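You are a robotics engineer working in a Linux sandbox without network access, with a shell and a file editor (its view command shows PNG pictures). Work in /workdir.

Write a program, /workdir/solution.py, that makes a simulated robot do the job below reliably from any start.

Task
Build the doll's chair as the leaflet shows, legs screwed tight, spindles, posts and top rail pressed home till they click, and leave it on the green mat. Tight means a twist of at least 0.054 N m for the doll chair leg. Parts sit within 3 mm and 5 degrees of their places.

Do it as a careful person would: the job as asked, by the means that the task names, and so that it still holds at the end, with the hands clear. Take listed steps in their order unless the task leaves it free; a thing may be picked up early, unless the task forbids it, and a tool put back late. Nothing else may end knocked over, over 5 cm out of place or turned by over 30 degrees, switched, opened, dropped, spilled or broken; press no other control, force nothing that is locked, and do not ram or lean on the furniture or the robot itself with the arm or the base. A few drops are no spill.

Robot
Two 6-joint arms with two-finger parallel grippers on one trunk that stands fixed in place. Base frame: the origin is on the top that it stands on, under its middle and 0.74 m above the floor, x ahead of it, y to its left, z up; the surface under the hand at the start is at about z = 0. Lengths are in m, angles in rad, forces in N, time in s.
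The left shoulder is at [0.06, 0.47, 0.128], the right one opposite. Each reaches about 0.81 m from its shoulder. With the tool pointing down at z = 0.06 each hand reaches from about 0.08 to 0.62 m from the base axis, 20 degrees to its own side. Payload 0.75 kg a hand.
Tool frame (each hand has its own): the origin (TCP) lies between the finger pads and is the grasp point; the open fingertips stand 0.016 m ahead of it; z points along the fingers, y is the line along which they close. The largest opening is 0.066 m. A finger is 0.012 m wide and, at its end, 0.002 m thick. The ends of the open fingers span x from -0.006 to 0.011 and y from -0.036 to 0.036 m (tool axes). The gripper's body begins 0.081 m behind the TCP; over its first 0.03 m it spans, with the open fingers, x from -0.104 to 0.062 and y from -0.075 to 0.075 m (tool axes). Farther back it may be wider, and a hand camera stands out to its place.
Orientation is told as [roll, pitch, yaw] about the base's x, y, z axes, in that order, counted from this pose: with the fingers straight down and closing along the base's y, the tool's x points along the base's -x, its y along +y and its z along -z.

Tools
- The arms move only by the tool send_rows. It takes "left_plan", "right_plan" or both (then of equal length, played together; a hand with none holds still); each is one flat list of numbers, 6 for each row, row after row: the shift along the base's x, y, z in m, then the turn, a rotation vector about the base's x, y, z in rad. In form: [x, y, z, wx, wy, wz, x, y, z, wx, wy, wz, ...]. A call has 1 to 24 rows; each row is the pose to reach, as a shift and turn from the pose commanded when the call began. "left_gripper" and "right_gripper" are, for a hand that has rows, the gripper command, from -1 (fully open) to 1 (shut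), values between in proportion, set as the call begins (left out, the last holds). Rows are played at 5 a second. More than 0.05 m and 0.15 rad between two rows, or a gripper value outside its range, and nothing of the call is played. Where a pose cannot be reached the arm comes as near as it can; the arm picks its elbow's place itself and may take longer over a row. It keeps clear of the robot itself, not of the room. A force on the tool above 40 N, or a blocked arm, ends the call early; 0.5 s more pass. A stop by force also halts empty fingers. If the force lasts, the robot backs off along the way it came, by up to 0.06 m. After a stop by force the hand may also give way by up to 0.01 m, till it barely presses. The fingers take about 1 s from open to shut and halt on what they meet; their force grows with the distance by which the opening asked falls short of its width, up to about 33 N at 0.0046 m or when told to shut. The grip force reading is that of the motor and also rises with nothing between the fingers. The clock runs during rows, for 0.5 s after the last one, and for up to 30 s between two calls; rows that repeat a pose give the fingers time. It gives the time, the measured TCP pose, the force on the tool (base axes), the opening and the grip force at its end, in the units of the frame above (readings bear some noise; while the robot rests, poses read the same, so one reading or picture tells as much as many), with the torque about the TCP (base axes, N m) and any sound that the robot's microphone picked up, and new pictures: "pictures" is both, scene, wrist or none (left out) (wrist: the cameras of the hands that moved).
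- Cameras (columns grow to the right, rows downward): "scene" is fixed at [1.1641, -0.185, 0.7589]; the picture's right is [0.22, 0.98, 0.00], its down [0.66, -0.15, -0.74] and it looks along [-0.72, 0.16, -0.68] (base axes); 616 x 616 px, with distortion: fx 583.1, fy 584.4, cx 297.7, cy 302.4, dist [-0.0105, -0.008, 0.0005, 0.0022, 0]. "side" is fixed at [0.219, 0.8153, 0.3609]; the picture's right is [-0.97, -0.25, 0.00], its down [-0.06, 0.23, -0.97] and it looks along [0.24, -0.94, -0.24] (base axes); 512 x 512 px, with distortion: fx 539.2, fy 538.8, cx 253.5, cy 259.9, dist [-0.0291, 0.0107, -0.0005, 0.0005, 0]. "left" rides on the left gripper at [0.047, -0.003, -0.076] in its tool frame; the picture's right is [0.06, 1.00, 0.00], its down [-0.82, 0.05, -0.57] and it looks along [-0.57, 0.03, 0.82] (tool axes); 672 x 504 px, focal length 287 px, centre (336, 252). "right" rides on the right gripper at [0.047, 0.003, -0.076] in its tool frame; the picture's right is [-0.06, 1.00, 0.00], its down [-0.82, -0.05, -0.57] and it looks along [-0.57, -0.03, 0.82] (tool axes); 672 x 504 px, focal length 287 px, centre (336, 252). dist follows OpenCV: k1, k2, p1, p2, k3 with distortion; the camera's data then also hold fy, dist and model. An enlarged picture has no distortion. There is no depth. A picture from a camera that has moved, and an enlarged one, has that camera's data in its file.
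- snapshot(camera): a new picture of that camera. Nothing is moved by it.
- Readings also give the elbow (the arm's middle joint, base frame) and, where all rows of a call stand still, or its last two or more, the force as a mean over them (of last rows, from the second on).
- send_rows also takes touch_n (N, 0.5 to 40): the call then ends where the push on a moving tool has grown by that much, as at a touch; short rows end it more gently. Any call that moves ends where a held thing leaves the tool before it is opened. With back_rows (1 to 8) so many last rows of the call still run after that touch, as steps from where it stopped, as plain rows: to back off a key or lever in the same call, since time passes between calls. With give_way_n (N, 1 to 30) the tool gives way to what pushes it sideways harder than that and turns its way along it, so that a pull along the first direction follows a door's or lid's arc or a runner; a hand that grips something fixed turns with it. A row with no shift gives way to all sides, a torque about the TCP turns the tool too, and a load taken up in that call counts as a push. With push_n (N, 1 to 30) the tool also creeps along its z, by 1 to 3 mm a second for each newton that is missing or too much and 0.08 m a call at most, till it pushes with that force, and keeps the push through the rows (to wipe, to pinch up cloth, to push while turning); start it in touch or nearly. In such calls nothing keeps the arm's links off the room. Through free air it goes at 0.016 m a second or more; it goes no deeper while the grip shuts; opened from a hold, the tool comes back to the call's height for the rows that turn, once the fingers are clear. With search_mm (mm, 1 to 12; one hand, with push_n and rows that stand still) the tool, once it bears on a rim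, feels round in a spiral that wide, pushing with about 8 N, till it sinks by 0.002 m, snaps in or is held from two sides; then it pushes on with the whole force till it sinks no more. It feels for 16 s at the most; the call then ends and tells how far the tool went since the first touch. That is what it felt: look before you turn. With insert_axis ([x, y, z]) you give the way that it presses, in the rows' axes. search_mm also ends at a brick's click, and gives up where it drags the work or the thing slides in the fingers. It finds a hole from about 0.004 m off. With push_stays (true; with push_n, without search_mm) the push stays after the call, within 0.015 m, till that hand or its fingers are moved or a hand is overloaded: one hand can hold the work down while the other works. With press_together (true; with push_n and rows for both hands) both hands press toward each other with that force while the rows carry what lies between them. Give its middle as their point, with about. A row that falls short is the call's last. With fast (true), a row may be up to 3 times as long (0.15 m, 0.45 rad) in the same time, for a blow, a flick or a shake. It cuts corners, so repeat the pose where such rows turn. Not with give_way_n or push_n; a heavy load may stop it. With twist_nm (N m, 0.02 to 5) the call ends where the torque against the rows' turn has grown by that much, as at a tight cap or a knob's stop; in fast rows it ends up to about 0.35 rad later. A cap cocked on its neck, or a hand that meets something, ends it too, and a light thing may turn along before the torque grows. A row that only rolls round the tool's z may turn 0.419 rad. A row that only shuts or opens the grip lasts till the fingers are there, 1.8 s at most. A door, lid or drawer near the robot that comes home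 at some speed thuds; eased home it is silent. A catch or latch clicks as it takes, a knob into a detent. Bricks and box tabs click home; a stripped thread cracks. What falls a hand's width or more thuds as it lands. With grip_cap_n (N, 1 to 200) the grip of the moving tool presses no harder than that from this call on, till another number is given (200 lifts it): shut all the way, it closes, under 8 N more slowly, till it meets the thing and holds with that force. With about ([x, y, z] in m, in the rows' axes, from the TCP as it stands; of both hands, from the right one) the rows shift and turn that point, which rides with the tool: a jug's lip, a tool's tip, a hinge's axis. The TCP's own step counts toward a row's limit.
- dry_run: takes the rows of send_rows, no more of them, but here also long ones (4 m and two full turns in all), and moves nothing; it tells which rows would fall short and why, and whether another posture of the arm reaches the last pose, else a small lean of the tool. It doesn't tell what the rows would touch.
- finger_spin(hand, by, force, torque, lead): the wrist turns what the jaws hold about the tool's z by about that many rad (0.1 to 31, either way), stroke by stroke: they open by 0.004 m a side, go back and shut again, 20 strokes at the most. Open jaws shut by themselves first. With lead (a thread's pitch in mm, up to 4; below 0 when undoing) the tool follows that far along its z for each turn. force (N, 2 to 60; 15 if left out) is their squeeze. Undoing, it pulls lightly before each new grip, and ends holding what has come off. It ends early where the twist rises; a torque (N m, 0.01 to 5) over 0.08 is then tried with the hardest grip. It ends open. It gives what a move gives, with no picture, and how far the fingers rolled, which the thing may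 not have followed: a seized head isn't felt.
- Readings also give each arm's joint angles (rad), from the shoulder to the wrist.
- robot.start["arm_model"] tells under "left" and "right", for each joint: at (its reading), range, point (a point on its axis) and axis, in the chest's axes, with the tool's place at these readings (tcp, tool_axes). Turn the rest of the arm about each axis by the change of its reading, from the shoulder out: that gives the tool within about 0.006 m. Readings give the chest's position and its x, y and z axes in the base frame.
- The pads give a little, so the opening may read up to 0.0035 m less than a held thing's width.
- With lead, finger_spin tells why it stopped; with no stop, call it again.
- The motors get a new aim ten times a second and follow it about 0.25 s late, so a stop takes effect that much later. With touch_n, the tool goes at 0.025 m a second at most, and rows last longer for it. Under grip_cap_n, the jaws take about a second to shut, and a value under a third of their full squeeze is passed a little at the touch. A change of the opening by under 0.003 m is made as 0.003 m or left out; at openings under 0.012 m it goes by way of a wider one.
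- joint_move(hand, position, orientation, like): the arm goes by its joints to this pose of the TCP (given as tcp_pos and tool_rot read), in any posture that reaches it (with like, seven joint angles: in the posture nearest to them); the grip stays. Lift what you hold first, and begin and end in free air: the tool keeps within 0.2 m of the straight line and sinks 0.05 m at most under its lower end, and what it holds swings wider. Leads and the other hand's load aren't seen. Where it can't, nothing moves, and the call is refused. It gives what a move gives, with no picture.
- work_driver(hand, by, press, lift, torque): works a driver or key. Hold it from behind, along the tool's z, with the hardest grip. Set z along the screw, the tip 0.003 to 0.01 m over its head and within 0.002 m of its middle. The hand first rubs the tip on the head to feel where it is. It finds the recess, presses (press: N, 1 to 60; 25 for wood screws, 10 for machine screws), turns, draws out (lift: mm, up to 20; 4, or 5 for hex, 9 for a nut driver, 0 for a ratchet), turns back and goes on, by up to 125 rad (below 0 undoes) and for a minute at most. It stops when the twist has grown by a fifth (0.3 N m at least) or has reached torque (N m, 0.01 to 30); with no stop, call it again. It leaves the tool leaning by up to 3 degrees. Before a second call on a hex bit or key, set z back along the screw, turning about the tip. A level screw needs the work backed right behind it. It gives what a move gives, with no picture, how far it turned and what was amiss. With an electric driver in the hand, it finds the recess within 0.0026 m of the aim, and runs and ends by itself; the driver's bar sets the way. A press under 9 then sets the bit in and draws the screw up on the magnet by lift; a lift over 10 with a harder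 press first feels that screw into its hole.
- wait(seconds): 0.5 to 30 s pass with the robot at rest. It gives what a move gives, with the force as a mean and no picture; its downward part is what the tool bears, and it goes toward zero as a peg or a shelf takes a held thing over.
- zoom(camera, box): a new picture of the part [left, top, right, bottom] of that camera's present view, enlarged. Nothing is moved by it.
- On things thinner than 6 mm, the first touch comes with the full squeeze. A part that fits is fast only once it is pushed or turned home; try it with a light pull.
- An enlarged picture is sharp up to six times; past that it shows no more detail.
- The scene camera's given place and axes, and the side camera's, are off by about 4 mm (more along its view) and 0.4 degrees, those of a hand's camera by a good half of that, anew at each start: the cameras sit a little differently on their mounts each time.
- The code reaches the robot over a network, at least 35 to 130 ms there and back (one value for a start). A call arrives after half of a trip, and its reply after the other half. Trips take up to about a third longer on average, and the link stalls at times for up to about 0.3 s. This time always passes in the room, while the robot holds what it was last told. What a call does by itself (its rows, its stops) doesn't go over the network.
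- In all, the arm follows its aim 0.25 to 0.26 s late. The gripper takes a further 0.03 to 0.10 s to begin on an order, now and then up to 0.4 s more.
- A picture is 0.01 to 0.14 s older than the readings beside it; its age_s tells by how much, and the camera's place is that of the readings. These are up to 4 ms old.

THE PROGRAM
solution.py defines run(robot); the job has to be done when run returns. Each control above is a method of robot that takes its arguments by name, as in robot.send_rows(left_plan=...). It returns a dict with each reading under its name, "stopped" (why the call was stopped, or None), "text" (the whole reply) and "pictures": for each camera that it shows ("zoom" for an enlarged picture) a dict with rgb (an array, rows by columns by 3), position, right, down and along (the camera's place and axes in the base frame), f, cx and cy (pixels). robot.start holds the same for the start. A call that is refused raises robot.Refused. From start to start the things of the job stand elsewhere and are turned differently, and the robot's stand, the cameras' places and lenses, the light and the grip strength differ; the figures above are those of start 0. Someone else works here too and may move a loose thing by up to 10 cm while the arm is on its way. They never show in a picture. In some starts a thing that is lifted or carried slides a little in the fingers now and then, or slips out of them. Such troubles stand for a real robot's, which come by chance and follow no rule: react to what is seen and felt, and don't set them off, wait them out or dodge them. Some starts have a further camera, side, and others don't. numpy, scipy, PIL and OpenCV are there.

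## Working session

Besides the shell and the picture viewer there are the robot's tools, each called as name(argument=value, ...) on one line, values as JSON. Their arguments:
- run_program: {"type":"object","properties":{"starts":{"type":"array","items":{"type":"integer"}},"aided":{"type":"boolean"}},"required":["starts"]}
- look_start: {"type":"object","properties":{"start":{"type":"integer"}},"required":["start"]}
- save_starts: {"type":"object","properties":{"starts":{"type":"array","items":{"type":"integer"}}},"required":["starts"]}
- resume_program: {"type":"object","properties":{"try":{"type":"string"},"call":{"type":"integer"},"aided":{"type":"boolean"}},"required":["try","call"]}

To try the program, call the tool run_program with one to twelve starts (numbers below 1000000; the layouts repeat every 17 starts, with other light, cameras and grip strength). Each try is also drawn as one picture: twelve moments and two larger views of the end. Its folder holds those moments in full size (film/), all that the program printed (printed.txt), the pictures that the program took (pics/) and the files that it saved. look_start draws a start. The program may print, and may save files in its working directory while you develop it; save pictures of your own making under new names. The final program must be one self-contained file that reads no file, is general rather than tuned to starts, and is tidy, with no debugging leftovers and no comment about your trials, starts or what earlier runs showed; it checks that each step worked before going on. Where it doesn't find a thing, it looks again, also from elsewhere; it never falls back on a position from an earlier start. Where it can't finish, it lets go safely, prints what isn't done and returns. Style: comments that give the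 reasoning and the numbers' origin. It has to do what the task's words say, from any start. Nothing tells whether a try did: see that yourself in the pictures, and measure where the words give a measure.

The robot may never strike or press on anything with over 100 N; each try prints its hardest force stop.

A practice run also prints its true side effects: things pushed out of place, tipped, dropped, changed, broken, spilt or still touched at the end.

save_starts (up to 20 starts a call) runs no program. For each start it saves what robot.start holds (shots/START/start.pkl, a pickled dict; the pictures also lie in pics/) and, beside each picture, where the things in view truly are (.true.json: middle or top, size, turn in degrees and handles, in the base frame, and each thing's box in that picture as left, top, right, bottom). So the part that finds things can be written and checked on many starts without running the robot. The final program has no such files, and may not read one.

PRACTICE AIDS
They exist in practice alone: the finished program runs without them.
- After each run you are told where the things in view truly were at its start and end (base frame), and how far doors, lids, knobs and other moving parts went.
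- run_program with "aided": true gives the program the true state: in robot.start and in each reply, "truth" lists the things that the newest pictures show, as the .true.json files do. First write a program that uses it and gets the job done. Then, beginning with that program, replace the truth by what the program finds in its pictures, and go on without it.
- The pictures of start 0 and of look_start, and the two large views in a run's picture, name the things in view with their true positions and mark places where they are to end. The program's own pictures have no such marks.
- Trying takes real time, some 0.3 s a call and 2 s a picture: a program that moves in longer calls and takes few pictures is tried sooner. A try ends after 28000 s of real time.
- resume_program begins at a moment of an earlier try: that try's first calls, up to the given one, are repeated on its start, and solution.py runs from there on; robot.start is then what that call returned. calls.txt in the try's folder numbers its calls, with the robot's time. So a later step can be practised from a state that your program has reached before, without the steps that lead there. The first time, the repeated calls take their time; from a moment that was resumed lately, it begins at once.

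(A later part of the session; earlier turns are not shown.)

```bash
cd /workdir && cat src/a_geom.py src/b_arm.py src/c_move.py
```

```text
import collections
import copy
import functools
import itertools

import cv2
import numpy as np
from scipy.optimize import least_squares
from scipy.spatial.transform import Rotation

EX, EY, EZ = np.eye(3)
DOWN = np.diag([-1.0, 1.0, -1.0])  # tool axes at roll = pitch = yaw = 0


class Trouble(Exception):
    """A step could not be done or did not pass its check."""


# ---------------------------------------------------------------- geometry

def unit(v):
    v = np.asarray(v, float)
    return v / np.maximum(np.linalg.norm(v, axis=-1, keepdims=True), 1e-12)


def norm(v):
    return float(np.linalg.norm(v))


def wrap(angle):
    return (angle + np.pi) % (2 * np.pi) - np.pi


def rot(vector):
    return cv2.Rodrigues(np.array(vector, float).reshape(3))[0]


def rotvec(matrix):
    return Rotation.from_matrix(matrix).as_rotvec()


def pose(position=(0, 0, 0), axes=None):
    T = np.zeros(np.shape(position)[:-1] + (4, 4)) + np.eye(4)
    T[..., :3, 3] = position
    if axes is not None:
        T[..., :3, :3] = axes
    return T


def inv(T):
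    return pose(-T[:3, :3].T @ T[:3, 3], T[:3, :3].T)


def apply(T, points):
    return np.asarray(points, float) @ T[:3, :3].T + T[:3, 3]


def shifted(T, shift):
    return pose(T[:3, 3] + shift, T[:3, :3])


def turned(T, vector, about):
    """T turned by a rotation vector about a point, both in base axes."""
    R = rot(vector)
    return pose(about + R @ (T[:3, 3] - about), R @ T[:3, :3])


def difference(A, B):
    """Shift and turn (base axes) that lead from pose B to pose A."""
    return np.r_[A[:3, 3] - B[:3, 3], rotvec(A[:3, :3] @ B[:3, :3].T)]


def stepped(T, step):
    return pose(T[:3, 3] + step[:3], rot(step[3:]) @ T[:3, :3])


def between(a, b):
    """Rotation vector of the shortest turn from direction a to direction b."""
    axis = np.cross(a, b)
    return unit(axis) * np.arctan2(norm(axis), np.dot(a, b))


def heading(v):
    return float(np.arctan2(v[1], v[0]))


def level(angle):
    return np.array([np.cos(angle), np.sin(angle), 0.0])


def tool_axes(towards, tilt=0.0, roll=0.0):
    """Fingers leaning by tilt from straight down to the heading; they close level at roll 0."""
    return rot(EZ * towards) @ rot(-EY * tilt) @ DOWN @ rot(EZ * roll)


def turns(angles, axis):
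    """Stack of rotation matrices about base axis 1 (y) or 2 (z)."""
    i, j = (2, 0) if axis == 1 else (0, 1)
    R = np.zeros(np.shape(angles) + (3, 3))
    R[..., axis, axis] = 1
    R[..., i, i] = R[..., j, j] = np.cos(angles)
    R[..., j, i] = np.sin(angles)
    R[..., i, j] = -np.sin(angles)
    return R


# ---------------------------------------------------------------- obstacles
# Each obstacle is a function from points (..., 3) to their distance from it.

def capsule(a, b, radius):
    a, b = np.array(a, float), np.array(b, float)

    def distance(p):
        t = np.clip((p - a) @ (b - a) / max(np.dot(b - a, b - a), 1e-12), 0, 1)
        return np.linalg.norm(p - a - t[..., None] * (b - a), axis=-1) - radius
    return distance


def block(T, size):
    back, half = inv(T), np.array(size) / 2

    def distance(p):
        d = np.abs(apply(back, p)) - half
        return np.linalg.norm(np.maximum(d, 0), axis=-1) + np.minimum(d.max(-1), 0)
    return distance


def balls(rows):
    centres, radii = rows[:, :3], rows[:, 3]

    def distance(p):
        square = (p * p).sum(-1)[..., None] - 2 * p @ centres.T + (centres * centres).sum(-1)
        return (np.sqrt(np.maximum(square, 0)) - radii).min(-1)
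    return distance


def beads(a, b, radius, count):
    """Rows of x, y, z, radius along a line."""
    return np.c_[np.linspace(a, b, count), np.full(count, radius)]


# ---------------------------------------------------------------- the arms

JOINTS = [0, 1, 3, 4, 5, 6]  # the third of the seven readings is a dummy
ELBOW_OFFSET = 0.0596        # the elbow stands this far ahead of the upper arm's line


# Balls that fill the links and the hand, each in its own frame; the outlines are from side views.
UPPER_ARM = np.vstack([beads((0, 0, 0.1), (0, 0, 0.25), 0.031, 9), [(0.03, 0, 0.295, 0.048), (0.06, 0, 0.3, 0.033)]])
FOREARM = np.vstack([beads((0, 0, 0.03), (0, 0, 0.15), 0.026, 6), beads((0, 0, 0.18), (0, 0, 0.27), 0.036, 4)])
PALM = np.vstack([beads((0, -0.056, -0.093), (0, 0.056, -0.093), 0.028, 5),          # finger rail
                  beads((0, 0, -0.125), (0, 0, -0.2), 0.036, 3),                     # wrist
                  beads((-0.09, -0.008, -0.117), (-0.09, 0.008, -0.117), 0.033, 2),  # block on a stalk
                  [(-0.048, 0, -0.12, 0.018), (0.047, 0, -0.08, 0.016)]])            # stalk, camera
FINGERTIP = 0.016


def finger_balls(opening):
    sections = ((0.011, 0.003, 0.002, 0.003), (0.0, 0.006, 0.005, 0.005), (-0.014, 0.01, 0.01, 0.008),
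                (-0.032, 0.013, 0.016, 0.012), (-0.056, 0.013, 0.017, 0.013))
    return np.array([(i * x, j * (opening / 2 + out), z, radius)
                     for z, x, out, radius in sections for i in (-1, 1) for j in (-1, 1)])


@functools.cache
def finger_skin(opening):
    """Points on the two wedges, close enough together that no rod passes between them."""
    points = []
    for back in np.arange(0, 0.07, 0.005):
        half, thick = min(0.006 + 0.34 * back, 0.025), min(0.002 + 0.49 * back, 0.027)
        across, out = (np.linspace(0, 1, int(size / 0.006) + 2) for size in (2 * half, thick))
        rim = [(u, v) for u in across for v in out if u in (0, 1) or v in (0, 1)]
        points += [(half * (2 * u - 1), j * (opening / 2 + thick * v), FINGERTIP - back) for u, v in rim for j in (-1, 1)]
    return np.array(points)


class Kinematics:
    """Closed-form model of one arm. Joint vectors are [heading, shoulder, elbow, forearm roll,
    wrist pitch, wrist roll], the left arm's mirrored readings turned to the right arm's signs."""

    def __init__(self, start, side):
        model = start["arm_model"][side]
        points = np.array(model["point"]) + start["chest position"]
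        self.signs = np.array([-1, 1, 1, -1, 1, -1]) if side == "left" else np.ones(6)
        self.shoulder, self.stand, self.zeros = points[1], np.eye(3), np.zeros(6)
        self.upper = norm(points[3] - points[1])
        self.fore = norm(points[5] - points[3])
        self.hand = norm(np.add(model["tcp"], start["chest position"]) - points[5])
        self.bend = np.arcsin(ELBOW_OFFSET / self.upper)
        limits = np.sort(np.array(model["range"])[JOINTS] * self.signs[:, None], axis=1)
        self.low, self.high = limits[:, 0] + 0.06, limits[:, 1] - 0.06
        # Nearly stretched, the elbow has to swing widely for a millimetre of reach.
        self.low[2] = self.bend + 0.22
        self.low[4] = 0.2  # a straight wrist is singular

    def frames(self, q):
        """Axes of the upper arm, forearm and tool and places of elbow, wrist and TCP."""
        q = np.asarray(q, float) + self.zeros
        waist = self.stand @ turns(q[..., 0], 2)
        upper = waist @ turns(q[..., 1], 1)
        fore = waist @ turns(q[..., 1] + q[..., 2], 1)
        tool = fore @ turns(q[..., 3], 2) @ turns(q[..., 4], 1) @ turns(q[..., 5], 2)
        elbow = self.shoulder + upper @ (self.upper * np.array([np.sin(self.bend), 0, np.cos(self.bend)]))
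        wrist = elbow + self.fore * fore[..., 2]
        return upper, fore, tool, elbow, wrist, wrist + self.hand * tool[..., 2]

    def forward(self, q):
        _, _, tool, _, _, tcp = self.frames(q)
        return pose(tcp, tool)

    def jacobian(self, q, point):
        """Shift of a point that rides with the tool, and the tool's turn, for each joint (6 x 6)."""
        upper, fore, tool, elbow, wrist, _ = self.frames(q)
        pitch = fore @ turns(q[3] + self.zeros[3], 2)
        axes = np.array([self.stand[:, 2], upper[:, 1], fore[:, 1], fore[:, 2], pitch[:, 1], tool[:, 2]])
        levers = point - np.array([self.shoulder, self.shoulder, elbow, wrist, wrist, wrist])
        return np.c_[np.cross(axes, levers), axes].T

    def solutions(self, T):
        """Both wrist postures (elbow up) for a tool pose, limits not checked."""
        wrist = (T[:3, 3] - self.hand * T[:3, 2] - self.shoulder) @ self.stand
        reach = norm(wrist)
        cosine = (reach ** 2 - self.upper ** 2 - self.fore ** 2) / (2 * self.upper * self.fore)
        if abs(cosine) > 1:
            return []
        fold = np.arccos(cosine)
        lean = np.arccos(wrist[2] / reach) - np.arctan2(self.fore * np.sin(fold), self.upper + self.fore * cosine)
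        arm = [heading(wrist), lean - self.bend, fold + self.bend]
        W = (self.stand @ turns(arm[0], 2) @ turns(lean + fold, 1)).T @ T[:3, :3]
        roll, spin = np.arctan2(W[1, 2], W[0, 2]), np.arctan2(W[2, 1], -W[2, 0])
        pitch = np.arccos(np.clip(W[2, 2], -1, 1))
        return [wrap(np.array(arm + hand) - self.zeros)
                for hand in ([roll, pitch, spin], [roll + np.pi, -pitch, spin + np.pi])]

    def inverse(self, T, near):
        """The posture for a tool pose that continues from near, or None."""
        found = self.solutions(T)
        return min(found, key=lambda q: norm(q - near)) if found else None

    def room(self, q):
        """How far the joints are from their limits."""
        return min(np.min(q - self.low), np.min(self.high - q))

    def posture(self, T):
        """The working posture (wrist bent down) for a tool pose, or None."""
        found = self.solutions(T)
        return found[0] if found and self.room(found[0]) > 0 else None

    def body(self, q, tool_balls):
        """Centres (..., n, 3) and radii (n) of balls that fill the arm and its hand."""
        upper, fore, tool, elbow, _, tcp = self.frames(q)
        links = ((upper, self.shoulder, UPPER_ARM), (fore, elbow, FOREARM), (tool, tcp, tool_balls))
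        centres = [np.asarray(at)[..., None, :] + b[:, :3] @ np.swapaxes(R, -1, -2) for R, at, b in links]
        return np.concatenate(centres, axis=-2), np.concatenate([b[:, 3] for _, _, b in links])


STICKY = np.array([0, 1, 1, 0, 0, 0], bool)  # shoulder and elbow have a wide friction band
STIFFNESS = np.array([150, 300, 300, 55, 55, 10])  # N m / rad, from pressing on the table


class Arm(Kinematics):
    """One arm with its camera. Its poses are the true ones, as far as they are calibrated;
    self.motors is the model by which the robot reads and commands."""

    # Spread of the errors: joint zeros, the foot's place and lean, the camera's place and axes.
    SPREAD = np.r_[0.015, 0.01, 0.01, [0.05] * 3, [0.005] * 3, [0.008] * 2, [0.002] * 3, [0.003] * 3]

    def __init__(self, cell, side):
        start = cell.robot.start
        super().__init__(start, side)
        self.cell, self.name, self.motors = cell, side, Kinematics(start, side)
        self.read(start)
        self.given_mount = inv(self.motors.forward(self.q)) @ camera_pose(start["pictures"][side])
        self.correct(np.zeros(len(self.SPREAD)))
        self.lens = Picture(start["pictures"][side], self)
        self.aim = self.q             # commanded joints
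        self.way = np.ones(6)         # the way each joint last moved
        self.bias = np.zeros((2, 6))  # lag beyond the model's, moving down and up
        self.unloaded = self.bias
        self.grasp = 0.0              # the opening with which it took its load

    def correct(self, errors):
        self.errors = errors
        self.zeros, self.shoulder = errors[:6], self.motors.shoulder + errors[6:9]
        self.stand = rot([errors[9], errors[10], 0])
        self.mount = self.given_mount @ stepped(np.eye(4), errors[11:])

    def stance(self, given):
        """The posture in which a picture with that given camera pose was taken."""
        q = self.motors.inverse(given @ inv(self.given_mount), self.q)
        return self.q if q is None or np.abs(q - self.q).max() > 0.03 else q

    def camera(self, q=None):
        return self.forward(self.q if q is None else q) @ self.mount

    def read(self, reply):
        side = self.name
        if side + "_tcp_pos" not in reply:
            return
        axes = Rotation.from_euler("xyz", reply[side + "_tool_rot"]).as_matrix() @ DOWN
        coarse = np.array(reply[side + "_joint angles"])[JOINTS] * self.signs
        fine = self.motors.inverse(pose(reply[side + "_tcp_pos"], axes), coarse)
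        # The joint readings come in steps of 1.5 mrad; the tool's pose is read more finely.
        self.q = fine if fine is not None and np.abs(fine - coarse).max() < 0.03 else coarse
        self.opening = reply[side + "_gripper_width"]
        self.squeeze = reply[side + "_grasp_force"]
        self.force = np.array(reply[side + "_contact_force"])
        self.twist = float(np.dot(reply[side + "_wrist_torque"], axes[:, 2]))

    @property
    def T(self):
        return self.forward(self.q)

    @property
    def hand_balls(self):
        """Balls of the hand and of what it holds (tool frame)."""
        back = inv(self.T)
        load = [part.balls(back @ part.T) for part in self.cell.parts if part.rides_with(self)]
        return np.vstack([PALM, finger_balls(self.opening)] + load)

    def lag(self, q, way):
        """How far the joints rest from their aim: they sag under gravity, and friction holds them
        back by a band that grows with the load (figures from moving each joint to and fro)."""
        _, fore, tool, _, wrist, _ = self.frames(q)
        reach = norm((wrist - self.shoulder)[:2])
        hand = -self.jacobian(q, wrist + tool[:, 2])[2, 3:5]
        sag = np.r_[0, 0.038 * reach, 0.009 * norm(fore[:2, 2]), 0.01 * hand, 0]
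        band = np.r_[0.001, 0.028 * reach, 0.007, 0, 0, 0]
        return sag - band * way + self.bias[(way > 0).astype(int), range(6)]

    def swing(self, q):
        """Go by the joints; this also fixes the commanded pose anew."""
        T = self.motors.forward(q)
        like = np.insert(q * self.signs, 2, 0.0)
        self.cell.call("joint_move", hand=self.name, position=T[:3, 3].tolist(), like=like.tolist(),
                       orientation=Rotation.from_matrix(T[:3, :3] @ DOWN).as_euler("xyz").tolist())
        self.aim = np.array(q)

    def command(self, aims, **options):
        """Send commanded postures as rows, 24 to a call, with more between those too far apart."""
        rows = [self.aim]
        for aim in aims:
            step = difference(self.motors.forward(aim), self.motors.forward(rows[-1]))
            count = int(max(norm(step[:3]) / 0.045, norm(step[3:]) / 0.135)) + 1
            rows += list(np.linspace(rows[-1], aim, count + 1)[1:])
        for first in range(1, len(rows), 24):
            start, part = self.motors.forward(self.aim), rows[first:first + 24]
            plan = np.concatenate([difference(self.motors.forward(q), start) for q in part])
            reply = self.send(plan, part[-1], **options)
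        return reply

    def send(self, plan, aim, **options):
        reply = self.cell.call("send_rows", **{self.name + "_plan": plan.tolist()}, **options)
        self.aim = self.q if reply["stopped"] else aim  # a stop makes the measured pose the commanded one
        if reply["stopped"]:
            raise Trouble(f"the {self.name} arm {reply['stopped']}")
        return reply

    def follow(self, postures, free=True, **options):
        """Pass through postures, commanding ahead of them by the lag that each joint will have.
        After a move through free air the lag that is left improves the model."""
        aims, last = [], self.q
        for q in postures:
            moved = np.abs(q - last) > 0.0007
            self.way = np.where(moved, np.sign(q - last), self.way)
            last = np.where(moved, q, last)
            aims.append(q - self.lag(q, self.way))
        if free:
            # The robot ignores steps under about 1 mm and 5 mrad. A last step that stays inside
            # the shoulder's friction band moves nothing, but makes it take up the exact aim.
            aims += [aims[-1] - [0, 0.008 * self.way[1], 0, 0, 0, 0], aims[-1]]
        reply = self.command(aims, **options)
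        if free:
            left = self.q - self.aim - self.lag(self.q, self.way)
            self.bias[(self.way > 0).astype(int), range(6)] += left * STICKY
            self.bias += left * [0.6, 0, 0, 0.4, 0.4, 0.4]  # these scatter by 2 mrad: average them
        return reply

    def settle(self, T, point=(0, 0, 0), tolerance=0.0006, tries=12):
        """Correct until a point of the tool frame is where the pose T has it; gives the level miss."""
        for attempt in range(tries + 1):
            at = apply(self.T, point)
            miss = np.r_[apply(T, point) - at, difference(T, self.T)[3:]]
            near = abs(miss[2]) < 2 * tolerance and norm(miss[3:]) < 0.012
            if attempt == tries or near and norm(miss[:2]) < tolerance:
                return norm(miss[:2])
            # The last bit is left to the joints that do not stick.
            used = ~STICKY if near and norm(miss[:2]) < 0.002 else np.ones(6, bool)
            weights = np.array([1, 1, 0.3, 0.04, 0.04, 0.04])
            step = np.linalg.lstsq(self.jacobian(self.q, at) * used * weights[:, None], miss * weights, rcond=1e-4)[0]
            self.follow([self.q + step])

    def relax(self):
        """Aim at the middle of the friction bands: from their edges the joints creep by up to 10 mm."""
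        middle = (self.lag(self.q, np.ones(6)) + self.lag(self.q, -np.ones(6))) / 2
        self.command([np.where(STICKY, self.q - middle, self.aim)])

    def jaws(self, opening, force=200):
        """Options of a move that opens the fingers to a width, or shuts them (0) with a force."""
        return {self.name + "_gripper": float(np.clip(1 - opening / 0.033, -1, 1)), "grip_cap_n": force}

    def grip(self, opening, force=200, rows=4):
        return self.command([self.aim] * rows, **self.jaws(opening, force))

    def take(self, part, force):
        """Shut the fingers on a part."""
        self.relax()
        self.grip(0, force, 6)
        self.grasp, self.unloaded = self.opening, self.bias.copy()
        if abs(self.opening - part.width) > 0.004:
            raise Trouble(f"the fingers missed the {part.name}")

    def holds(self):
        return abs(self.opening - self.grasp) < 0.004

    def lean(self, point, force):
        """Change of the aim at which the springy joints push with a force at a point."""
        return self.jacobian(self.q, point)[:3].T @ force / STIFFNESS

    def roll(self, angle):
        """Turn the wrist's last joint alone, which may go 0.419 rad a row."""
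        count, axis = int(abs(angle) / 0.41) + 1, self.motors.forward(self.aim)[:3, 2]
        plan = np.concatenate([np.r_[0, 0, 0, axis * angle * (i + 1) / count] for i in range(count)])
        self.send(plan, self.aim + np.eye(6)[5] * angle)

    def spaced(self, corners, speed=1.0):
        """Postures along a path through corners, eased at both ends and inside a row's limits."""
        fine = np.vstack([np.linspace(a, b, 20, endpoint=False) for a, b in zip(corners, corners[1:])] + [corners[-1]])
        _, _, tool, _, _, tcp = self.frames(fine)
        cost = np.max([np.linalg.norm(np.diff(tcp, axis=0), axis=1) / 0.03,
                       np.linalg.norm(np.diff(tool, axis=0), axis=(1, 2)) / np.sqrt(2) / 0.095,
                       np.abs(np.diff(fine, axis=0)).max(1) / 0.12], axis=0)
        run = np.r_[0, np.cumsum(cost + 1e-9)]
        t = np.linspace(0, 1, int(np.ceil(run[-1] / speed)) + 1)[1:]
        at = (t - 0.45 * np.sin(2 * np.pi * t) / (2 * np.pi)) * run[-1]
        return list(np.stack([np.interp(at, run, fine[:, j]) for j in range(6)], axis=1))

    def straight(self, A, B, near, step=0.005):
        """Postures on the straight way from pose A (left out) to pose B, or None if out of reach."""
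        gap, postures = difference(B, A), []
        count = int(max(norm(gap[:3]), 0.2 * norm(gap[3:])) / step) + 1
        for share in np.linspace(0, 1, count + 1)[1:]:
            q = self.inverse(stepped(A, share * gap), near)
            if q is None or self.room(q) < -0.05 or np.abs(q - near).max() > 0.5:
                return None
            postures.append(q)
            near = q
        return postures

    def glide(self, poses, step=0.005, **options):
        """Go straight to a tool pose, or through several, by that step a row."""
        postures, last = [self.q], self.T
        for T in np.reshape(poses, (-1, 4, 4)):
            more, last = self.straight(last, T, postures[-1], step), T
            if more is None:
                raise Trouble(f"the {self.name} arm cannot reach that far")
            postures += more
        return self.follow(postures[1:], **options)

    def clearance(self, q, obstacles, hand):
        """Least gap between the obstacles and the arm at postures q (..., 6), with those hand balls."""
        centres, radii = self.body(q, hand)
        return np.min([(distance(centres) - radii).min(-1) for distance in obstacles], axis=0)

    def balls(self, q=None):
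        return np.column_stack(self.body(self.q if q is None else q, self.hand_balls))

    def rate(self, poses, obstacles, opening):
        """How well the arm can take tool poses in turn: 1 with ample room, 0 or less if not at all."""
        postures = []
        for T in poses:
            postures.append(self.posture(T))
            if postures[-1] is None or np.abs(postures[-1] - postures[max(len(postures) - 2, 0)]).max() > 1:
                return -9.0
        gap = self.clearance(np.array(postures), obstacles, PALM).min() / 0.03
        if gap > 0:
            skin = np.vstack([apply(T, finger_skin(opening)) for T in poses])
            gap = min(gap, min(distance(skin).min() for distance in obstacles) / 0.008, 1)
        return gap * (0.5 + 0.5 * min(min(self.room(q) for q in postures) / 0.4, 1))

    def route(self, start, goal, obstacles, margin=0.03):
        """Corners of a joint path that keeps the margin, or near its ends as much of it as they have.
        Trees of random postures grow from both ends till they meet."""
        hand, tips, draw = self.hand_balls, np.array([start, goal]), self.cell.draw
        ends = self.clearance(tips, obstacles, hand)

        def free(a, b):
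            q = np.linspace(a, b, int(np.abs(b - a).max() / 0.03) + 3)
            away = np.abs(q[:, None] - tips).max(-1)
            needed = np.minimum(margin, (ends - 0.002 + 1.3 * margin * away).min(-1))
            return all(np.all(self.clearance(q[part], obstacles, hand) >= needed[part]) for part in (slice(None, None, -6), slice(None)))

        def shortened(path):
            skip = next(i for i in range(len(path) - 1, 0, -1) if i == 1 or free(path[0], path[i]))
            return path[:1] + (shortened(path[skip:]) if skip < len(path) - 1 else path[-1:])

        if free(start, goal):
            return [start, goal]
        trees = [[[start]], [[goal]]]
        for spread in np.linspace(0.15, 1.0, 900):
            fewest = min(trees, key=len)
            via = (start + (goal - start) * draw.uniform(-0.1, 1.1, 6) + 0.5 * spread * draw.normal(size=6) if draw.random() < 0.6
                   else fewest[draw.integers(len(fewest))][-1] + 0.15 * draw.normal(size=6))
            via, joined = np.clip(via, self.low, self.high), []
            for tree in trees if free(via, via) else ():
                for path in sorted(tree, key=lambda path: norm(path[-1] - via) + 0.2 * len(path))[:3]:
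                    if free(path[-1], via):
                        tree.append(path + [via])
                        joined.append(tree[-1])
                        break
            if len(joined) == 2:
                return shortened(joined[0] + joined[1][-2::-1])
        if margin < 0.012:
            raise Trouble(f"no free way for the {self.name} arm")
        return self.route(start, goal, obstacles, margin / 2)
```

```bash
cd /workdir && cat src/d_view.py src/e_fit.py
```

```text
# ---------------------------------------------------------------- pictures

def camera_pose(data):
    u, _, vt = np.linalg.svd(np.array([data["right"], data["down"], data["along"]], float).T)
    return pose(data["position"], u @ vt)


class FixedCamera:
    SPREAD = np.r_[0.004, 0.004, 0.008, [0.007] * 3]  # of its place and axes, as given

    def __init__(self, start, name):
        self.name, self.given = name, camera_pose(start["pictures"][name])
        self.correct(np.zeros(6))
        self.lens = Picture(start["pictures"][name], self)

    def correct(self, errors):
        self.errors = errors

    def stance(self, given):
        return None

    def camera(self, q=None):
        return self.given @ stepped(np.eye(4), self.errors)


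class Picture:
    def __init__(self, data, owner):
        self.rgb = np.asarray(data["rgb"])[..., :3].astype(np.float32)
        self.owner, self.stance = owner, owner.stance(camera_pose(data))
        self.T = owner.camera(self.stance)
        self.focal = np.array([data["f"], data.get("fy", data["f"])])
        self.centre = np.array([data["cx"], data["cy"]]) - 0.5  # array indices count from a pixel's middle
        self.dist = np.array(data.get("dist", np.zeros(5)), float)
        self.size = np.array(self.rgb.shape[1::-1])
        self.blockers = np.zeros((0, 4))  # balls of the arms, which hide what is behind them

    def shade(self):
        """Logarithm of the colours: an edge then reads alike in light and in shadow."""
        return np.log(cv2.GaussianBlur(self.rgb, (0, 0), 1.0) + 40)

    @property
    def eye(self):
        return self.T[:3, 3]

    def placed(self, T):
        """The same picture with its camera at another pose."""
        other = copy.copy(self)
        other.T = T
        return other

    def tinted(self, mix):
        """The same picture in one mix of its colours, if there is one."""
        other = copy.copy(self)
        if mix is not None:
            other.rgb = np.maximum(self.rgb @ np.float32([mix] * 3).T, 0)
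            other.__dict__.pop("shade", None)
        return other

    def distort(self, flat):
        k1, k2, p1, p2, k3 = self.dist
        x, y = flat[..., 0], flat[..., 1]
        r = np.minimum(x * x + y * y, 1.5)
        gain = 1 + r * (k1 + r * (k2 + r * k3))
        return np.stack([x * gain + 2 * p1 * x * y + p2 * (r + 2 * x * x),
                         y * gain + 2 * p2 * x * y + p1 * (r + 2 * y * y)], axis=-1)

    def project(self, points):
        seen = apply(inv(self.T), points)
        flat = seen[..., :2] / np.maximum(seen[..., 2:], 1e-4)
        return (self.distort(flat) if self.dist.any() else flat) * self.focal + self.centre

    def rays(self, pixels):
        flat = wanted = (np.asarray(pixels, float) - self.centre) / self.focal
        for _ in range(4):
            flat = flat + wanted - self.distort(flat)
        return unit(np.concatenate([flat, np.ones_like(flat[..., :1])], axis=-1)) @ self.T[:3, :3].T

    def at_height(self, pixels, z):
        rays = self.rays(pixels)
        return self.eye + rays * ((z - self.eye[2]) / rays[..., 2:])

    def inside(self, pixels, margin=2):
        return np.all((pixels > margin) & (pixels < self.size - 1 - margin), axis=-1)

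    def pixel(self, point):
        """Width of a pixel at that point."""
        return apply(inv(self.T), point)[..., 2] / self.focal[0]


def sample(image, pixels):
    pixels = np.asarray(pixels, np.float32)
    flat = pixels.reshape(pixels.shape[0], -1, 2)
    found = cv2.remap(image, flat, None, cv2.INTER_LINEAR, borderMode=cv2.BORDER_REPLICATE)
    return found.reshape(pixels.shape[:-1] + image.shape[2:])


def peaks(score, least, apart):
    """Row and column of local maxima, the best first."""
    top = cv2.dilate(score, np.ones((2 * apart + 1,) * 2, np.uint8))
    found = np.argwhere((score >= top) & (score > least))
    return found[np.argsort(-score[tuple(found.T)])]


def find_discs(picture, plane, extent, radius):
    """Middles of round patches that are lighter and warmer than the dark paint around them, on the
    xy plane of a pose. The picture is first redrawn as seen square to that plane."""
    warm = picture.rgb @ np.float32([1, 1, -0.9])
    warm = np.log(cv2.GaussianBlur(np.maximum(warm, 0), (0, 0), 0.8) + 25)
    cell = radius / 10
    ticks = np.arange(-extent, extent, cell)
    grid = np.stack([*np.meshgrid(ticks, ticks), np.zeros((len(ticks),) * 2)], axis=-1)
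    flat = cv2.GaussianBlur(sample(warm, picture.project(apply(plane, grid))), (0, 0), 0.8)
    slope = np.stack(np.gradient(flat)[::-1], axis=-1)
    slope /= np.linalg.norm(slope, axis=-1, keepdims=True) + 0.02
    offsets = np.stack(np.meshgrid(*[np.arange(-14.0, 15)] * 2), axis=-1)
    rim = np.exp(-0.5 * (np.linalg.norm(offsets, axis=-1) - 10) ** 2)
    kernel = -unit(offsets) * (rim / rim.sum())[..., None]
    score = sum(cv2.filter2D(slope[..., i], -1, kernel[..., i]) for i in (0, 1))
    spokes = np.array([level(a) for a in np.linspace(0, 2 * np.pi, 48, endpoint=False)])
    along = radius * np.linspace(0.78, 1.3, 27)
    found = []
    for row, column in peaks(score, 0.3, 12)[:16]:
        middle = grid[row, column]
        for _ in range(2):
            pixels = picture.project(apply(plane, middle + spokes[:, None] * along[:, None]))
            fall = np.maximum(-np.diff(sample(np.exp(warm), pixels), axis=1), 0)
            fall = np.maximum(fall - 0.5 * fall.max(1, keepdims=True), 0) + 1e-9
            edge = fall @ (along[1:] + along[:-1]) / 2 / fall.sum(1)
            # Until the camera is calibrated the redrawn disc is an ellipse.
            terms = np.c_[spokes[:, :2], np.ones(48), spokes[:, 0] * spokes[:, 1], spokes[:, 0] ** 2 - 0.5]
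            weight = np.ones(48)
            for _ in range(6):
                fit = np.linalg.lstsq(terms * weight[:, None], edge * weight, rcond=None)[0]
                miss = np.abs(edge - terms @ fit) / max(0.02 * radius, 0.3 * picture.pixel(plane[:3, 3]))
                weight = 1 / (1 + miss ** 2)
            middle = middle + np.r_[fit[:2], 0]
        if np.mean(miss < 1.5) > 0.7 and picture.inside(pixels).all():
            found.append(apply(plane, middle))
    return np.reshape(found, (-1, 3))


# ---------------------------------------------------------------- outline fitting
# A shape is a list of convex solids, each its corner points and its tone (-1 dark, 1 light).

def outline(picture, solids, count=220):
    """Points on the outline of solids, their outward normals in the picture and their tones."""
    hulls = []
    for corners, _ in solids:
        pixels = picture.project(corners)
        order = cv2.convexHull(pixels.astype(np.float32), returnPoints=False)[:, 0]
        sides = np.roll(pixels[order], -1, axis=0) - pixels[order]
        hulls.append((corners[order], pixels[order], unit(sides[:, ::-1] * [1, -1]), np.linalg.norm(sides, axis=1)))
    spacing = max(sum(hull[3].sum() for hull in hulls) / count, 2.0)
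    depths = [np.linalg.norm(corners - picture.eye, axis=1).max() for corners, _ in solids]
    found = []
    for i, (corners, _, normals, lengths) in enumerate(hulls):
        run = np.r_[0, np.cumsum(lengths)]
        at = np.arange(spacing / 2, run[-1], spacing)
        side = np.searchsorted(run, at) - 1
        share = ((at - run[side]) / lengths[side])[:, None]
        points = corners[side] * (1 - share) + np.roll(corners, -1, axis=0)[side] * share
        pixels = picture.project(points)
        seen = np.ones(len(at), bool)
        for j, (_, rim, outward, _) in enumerate(hulls):
            if j != i and (solids[j][1] == solids[i][1] or depths[j] < depths[i]):
                seen &= (((pixels + normals[side])[:, None] - rim) * outward).sum(-1).max(1) > 0
        found.append(np.c_[points, normals[side], np.full(len(at), solids[i][1])][seen])
    found = np.vstack(found)
    return found[:, :3], found[:, 3:5], found[:, 5]


def in_sight(eye, points, blockers):
    """Which points no ball (rows of x, y, z, radius) hides from the eye."""
    centres, radii = blockers[:, :3] - eye, blockers[:, 3]
    outside = np.linalg.norm(centres, axis=1) > radii + 0.004  # a hand's camera sits inside its own ball
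    centres, radii = centres[outside], radii[outside]
    along = np.clip(unit(points - eye) @ centres.T, 0, np.linalg.norm(points - eye, axis=1)[:, None])
    square = (centres * centres).sum(1) - 2 * along * (unit(points - eye) @ centres.T) + along ** 2
    return np.all(square > radii ** 2, axis=1)


def edges_across(picture, pixels, normals, tones, reach, keep=5):
    """Offsets (pixels) and strengths (0 to 1) of the clearest edges along each normal."""
    steps = np.arange(-reach - 1.0, reach + 2)
    shade = sample(picture.shade, pixels[:, None] + normals[:, None] * steps[:, None])
    slope = shade[:, 2:] - shade[:, :-2]
    size = np.linalg.norm(slope, axis=2) / np.sqrt(3)
    before, here, after = size[:, :-2], size[:, 1:-1], size[:, 2:]
    # A dark part is mostly darker than its ground, but gloss can turn that round.
    expected = slope[:, 1:-1].sum(2) * tones[:, None] < 0
    strength = (here >= before) * (here > after) * here ** 2 / (here ** 2 + 0.1 ** 2) * np.where(expected, 1, 0.4)
    offsets = steps[2:-2] + np.clip(0.5 * (after - before) / np.maximum(2 * here - before - after, 1e-6), -1, 1)
    best = np.argsort(-strength, axis=1)[:, :keep]
    return np.take_along_axis(offsets, best, 1), np.take_along_axis(strength, best, 1)


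def freedoms(T, shifts=(), spins=(), about=None):
    """Columns of shift and turn by which a pose may be off: one standard deviation each."""
    lever = T[:3, 3] - (T[:3, 3] if about is None else about)
    return np.array([np.r_[s, 0, 0, 0] for s in shifts] + [np.r_[np.cross(w, lever), w] for w in spins]).T


def sliding(T, shift, turn):
    return freedoms(T, [EX * shift, EY * shift], [EZ * turn])


def fit_shape(shape, T, free, pictures):
    """The pose near T at which the shape's outline lies best on the edges of the pictures, and for
    each picture that shows it the share of the outline that found an edge."""
    draw, x = np.random.default_rng(0), np.zeros(free.shape[1])
    for stage in range(3):
        now = stepped(T, free @ x)
        solids, parts = [(apply(now, corners), tone) for corners, tone in shape], []
        for index, picture in enumerate(pictures):
            found = outline(picture, solids)
            seen = picture.inside(picture.project(found[0])) & in_sight(picture.eye, found[0], picture.blockers)
            points, normals, tones = (column[seen] for column in found)
            if len(points) < 12:
                continue
            pixels = picture.project(points)
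            moves = free[:3].T[:, None] + np.cross(free[3:].T[:, None], points - now[:3, 3])
            slopes = ((picture.project(points + 0.01 * moves) - pixels) * normals).sum(-1).T * 100
            spread = np.linalg.norm(slopes, axis=1).max()
            reach = int(6 + (2.5, 0.4, 0)[stage] * spread)
            parts.append((slopes, *edges_across(picture, pixels, normals, tones, reach),
                          np.full(len(points), max(1.5, (0.3, 0.08, 0)[stage] * spread)), np.full(len(points), index)))
        if not parts:
            return T, np.zeros(1)
        slopes, offsets, strengths, widths, source = (np.concatenate(column) for column in zip(*parts))

        def support(trials, width):
            gaps = offsets - ((trials - x) @ slopes.T)[..., None]
            return strengths * np.exp(-0.5 * (gaps / width[:, None]) ** 2)

        def best(trials, width, count):
            score = support(trials, width).max(-1).sum(-1) - 0.5 * (trials ** 2).sum(1)
            return trials[np.argsort(-score)[:count]]

        trials = x + (1.1, 0.15, 0)[stage] * draw.normal(size=((900, 100, 1)[stage], len(x)))
        trials = best(np.vstack([x, trials]), widths, 14)
        for share in np.linspace(0, 1, 10):
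            width = widths ** (1 - share) * 0.8 ** share
            weights = support(trials, width)
            weights *= weights == weights.max(-1, keepdims=True)
            weights /= width[:, None] ** 2
            normal = np.einsum("ni,tn,nj->tij", slopes, weights.sum(-1), slopes, optimize=True) + np.eye(len(x))
            trials = x + np.linalg.solve(normal, ((weights * offsets).sum(-1) @ slopes - x)[..., None])[..., 0]
        trials = best(trials, np.full(len(widths), 1.2), 1)
        hits = support(trials, np.full(len(widths), 2.0))[0].max(-1)
        x = trials[0]
    return stepped(T, free @ x), np.array([hits[source == i].mean() for i in np.unique(source)])


def edge_maps(picture, slack):
    """For 16 directions, how clear an edge lies within slack pixels across which it gets lighter that
    way. Clutter has edges of all directions and scores nothing, like what is hidden or outside."""
    slope = np.stack(np.gradient(picture.shade.mean(2))[::-1], axis=-1)
    size = np.linalg.norm(slope, axis=-1) + 1e-6
    disc, maps = cv2.getStructuringElement(cv2.MORPH_ELLIPSE, (2 * int(slack) + 1,) * 2), []
    for angle in np.arange(16) * np.pi / 8:
        clear = size ** 2 / (size ** 2 + 0.07 ** 2) * np.maximum(slope @ level(angle)[:2] / size, 0) ** 8
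        maps.append(cv2.GaussianBlur(cv2.dilate(clear.astype(np.float32), disc), (0, 0), 0.5 * slack))
    seen = np.pad(np.ones(size.shape, np.uint8)[1:-1, 1:-1], 1)
    for ball in picture.blockers[picture.pixel(picture.blockers[:, :3]) * picture.focal[0] > 0.1]:
        middle = np.clip(picture.project(ball[:3]), -1e4, 1e4).round().astype(int).tolist()
        cv2.circle(seen, middle, int(ball[3] / picture.pixel(ball[:3]) + slack), 0, -1)
    return (maps - np.mean(maps, axis=0)) * seen


def search(picture, shape, rests, middle, reach, step, count=6):
    """The likeliest poses of a shape that lies within reach of a point in one of some resting poses,
    at any yaw. Its outline changes slowly with the place, so it is made once for a tile of places."""
    maps, found = edge_maps(picture, max(0.6 * step / picture.pixel(middle), 1)), []
    tiles = int(np.ceil(reach / 0.16))

    def grid(ticks):
        return np.array([(x, y, 0) for x in ticks for y in ticks])

    shifts = grid(np.arange(-reach / tiles, reach / tiles, step))
    for rest, tile in itertools.product(rests, grid(np.arange(1 - tiles, tiles, 2) * reach / tiles)):
        width = max(np.linalg.norm((corners @ rest[:3, :3].T)[:, :2], axis=1).max() for corners, _ in shape)
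        for yaw in np.linspace(0, 2 * np.pi, int(4 * width / step) + 1, endpoint=False):
            T = pose(np.r_[middle[:2], rest[2, 3]] + tile, rot(EZ * yaw) @ rest[:3, :3])
            points, normals, tones = outline(picture, [(apply(T, corners), tone) for corners, tone in shape], 64)
            ways = np.round(np.arctan2(*(-normals.T * tones)[::-1]) * 8 / np.pi).astype(int) % 16
            pixels = np.clip(picture.project(points + shifts[:, None]) + 0.5, 0, picture.size - 1).astype(int)
            score = maps[ways, pixels[..., 1], pixels[..., 0]].mean(1)
            found += [(score[i], shifted(T, shifts[i])) for i in np.argsort(-score)[:2]]
    best = []
    for score, T in sorted(found, key=lambda f: -f[0]):
        if len(best) < count and all(norm(difference(T, other) * [1, 1, 1, 0.05, 0.05, 0.05]) > 0.02 for other in best):
            best.append(T)
    return best
```

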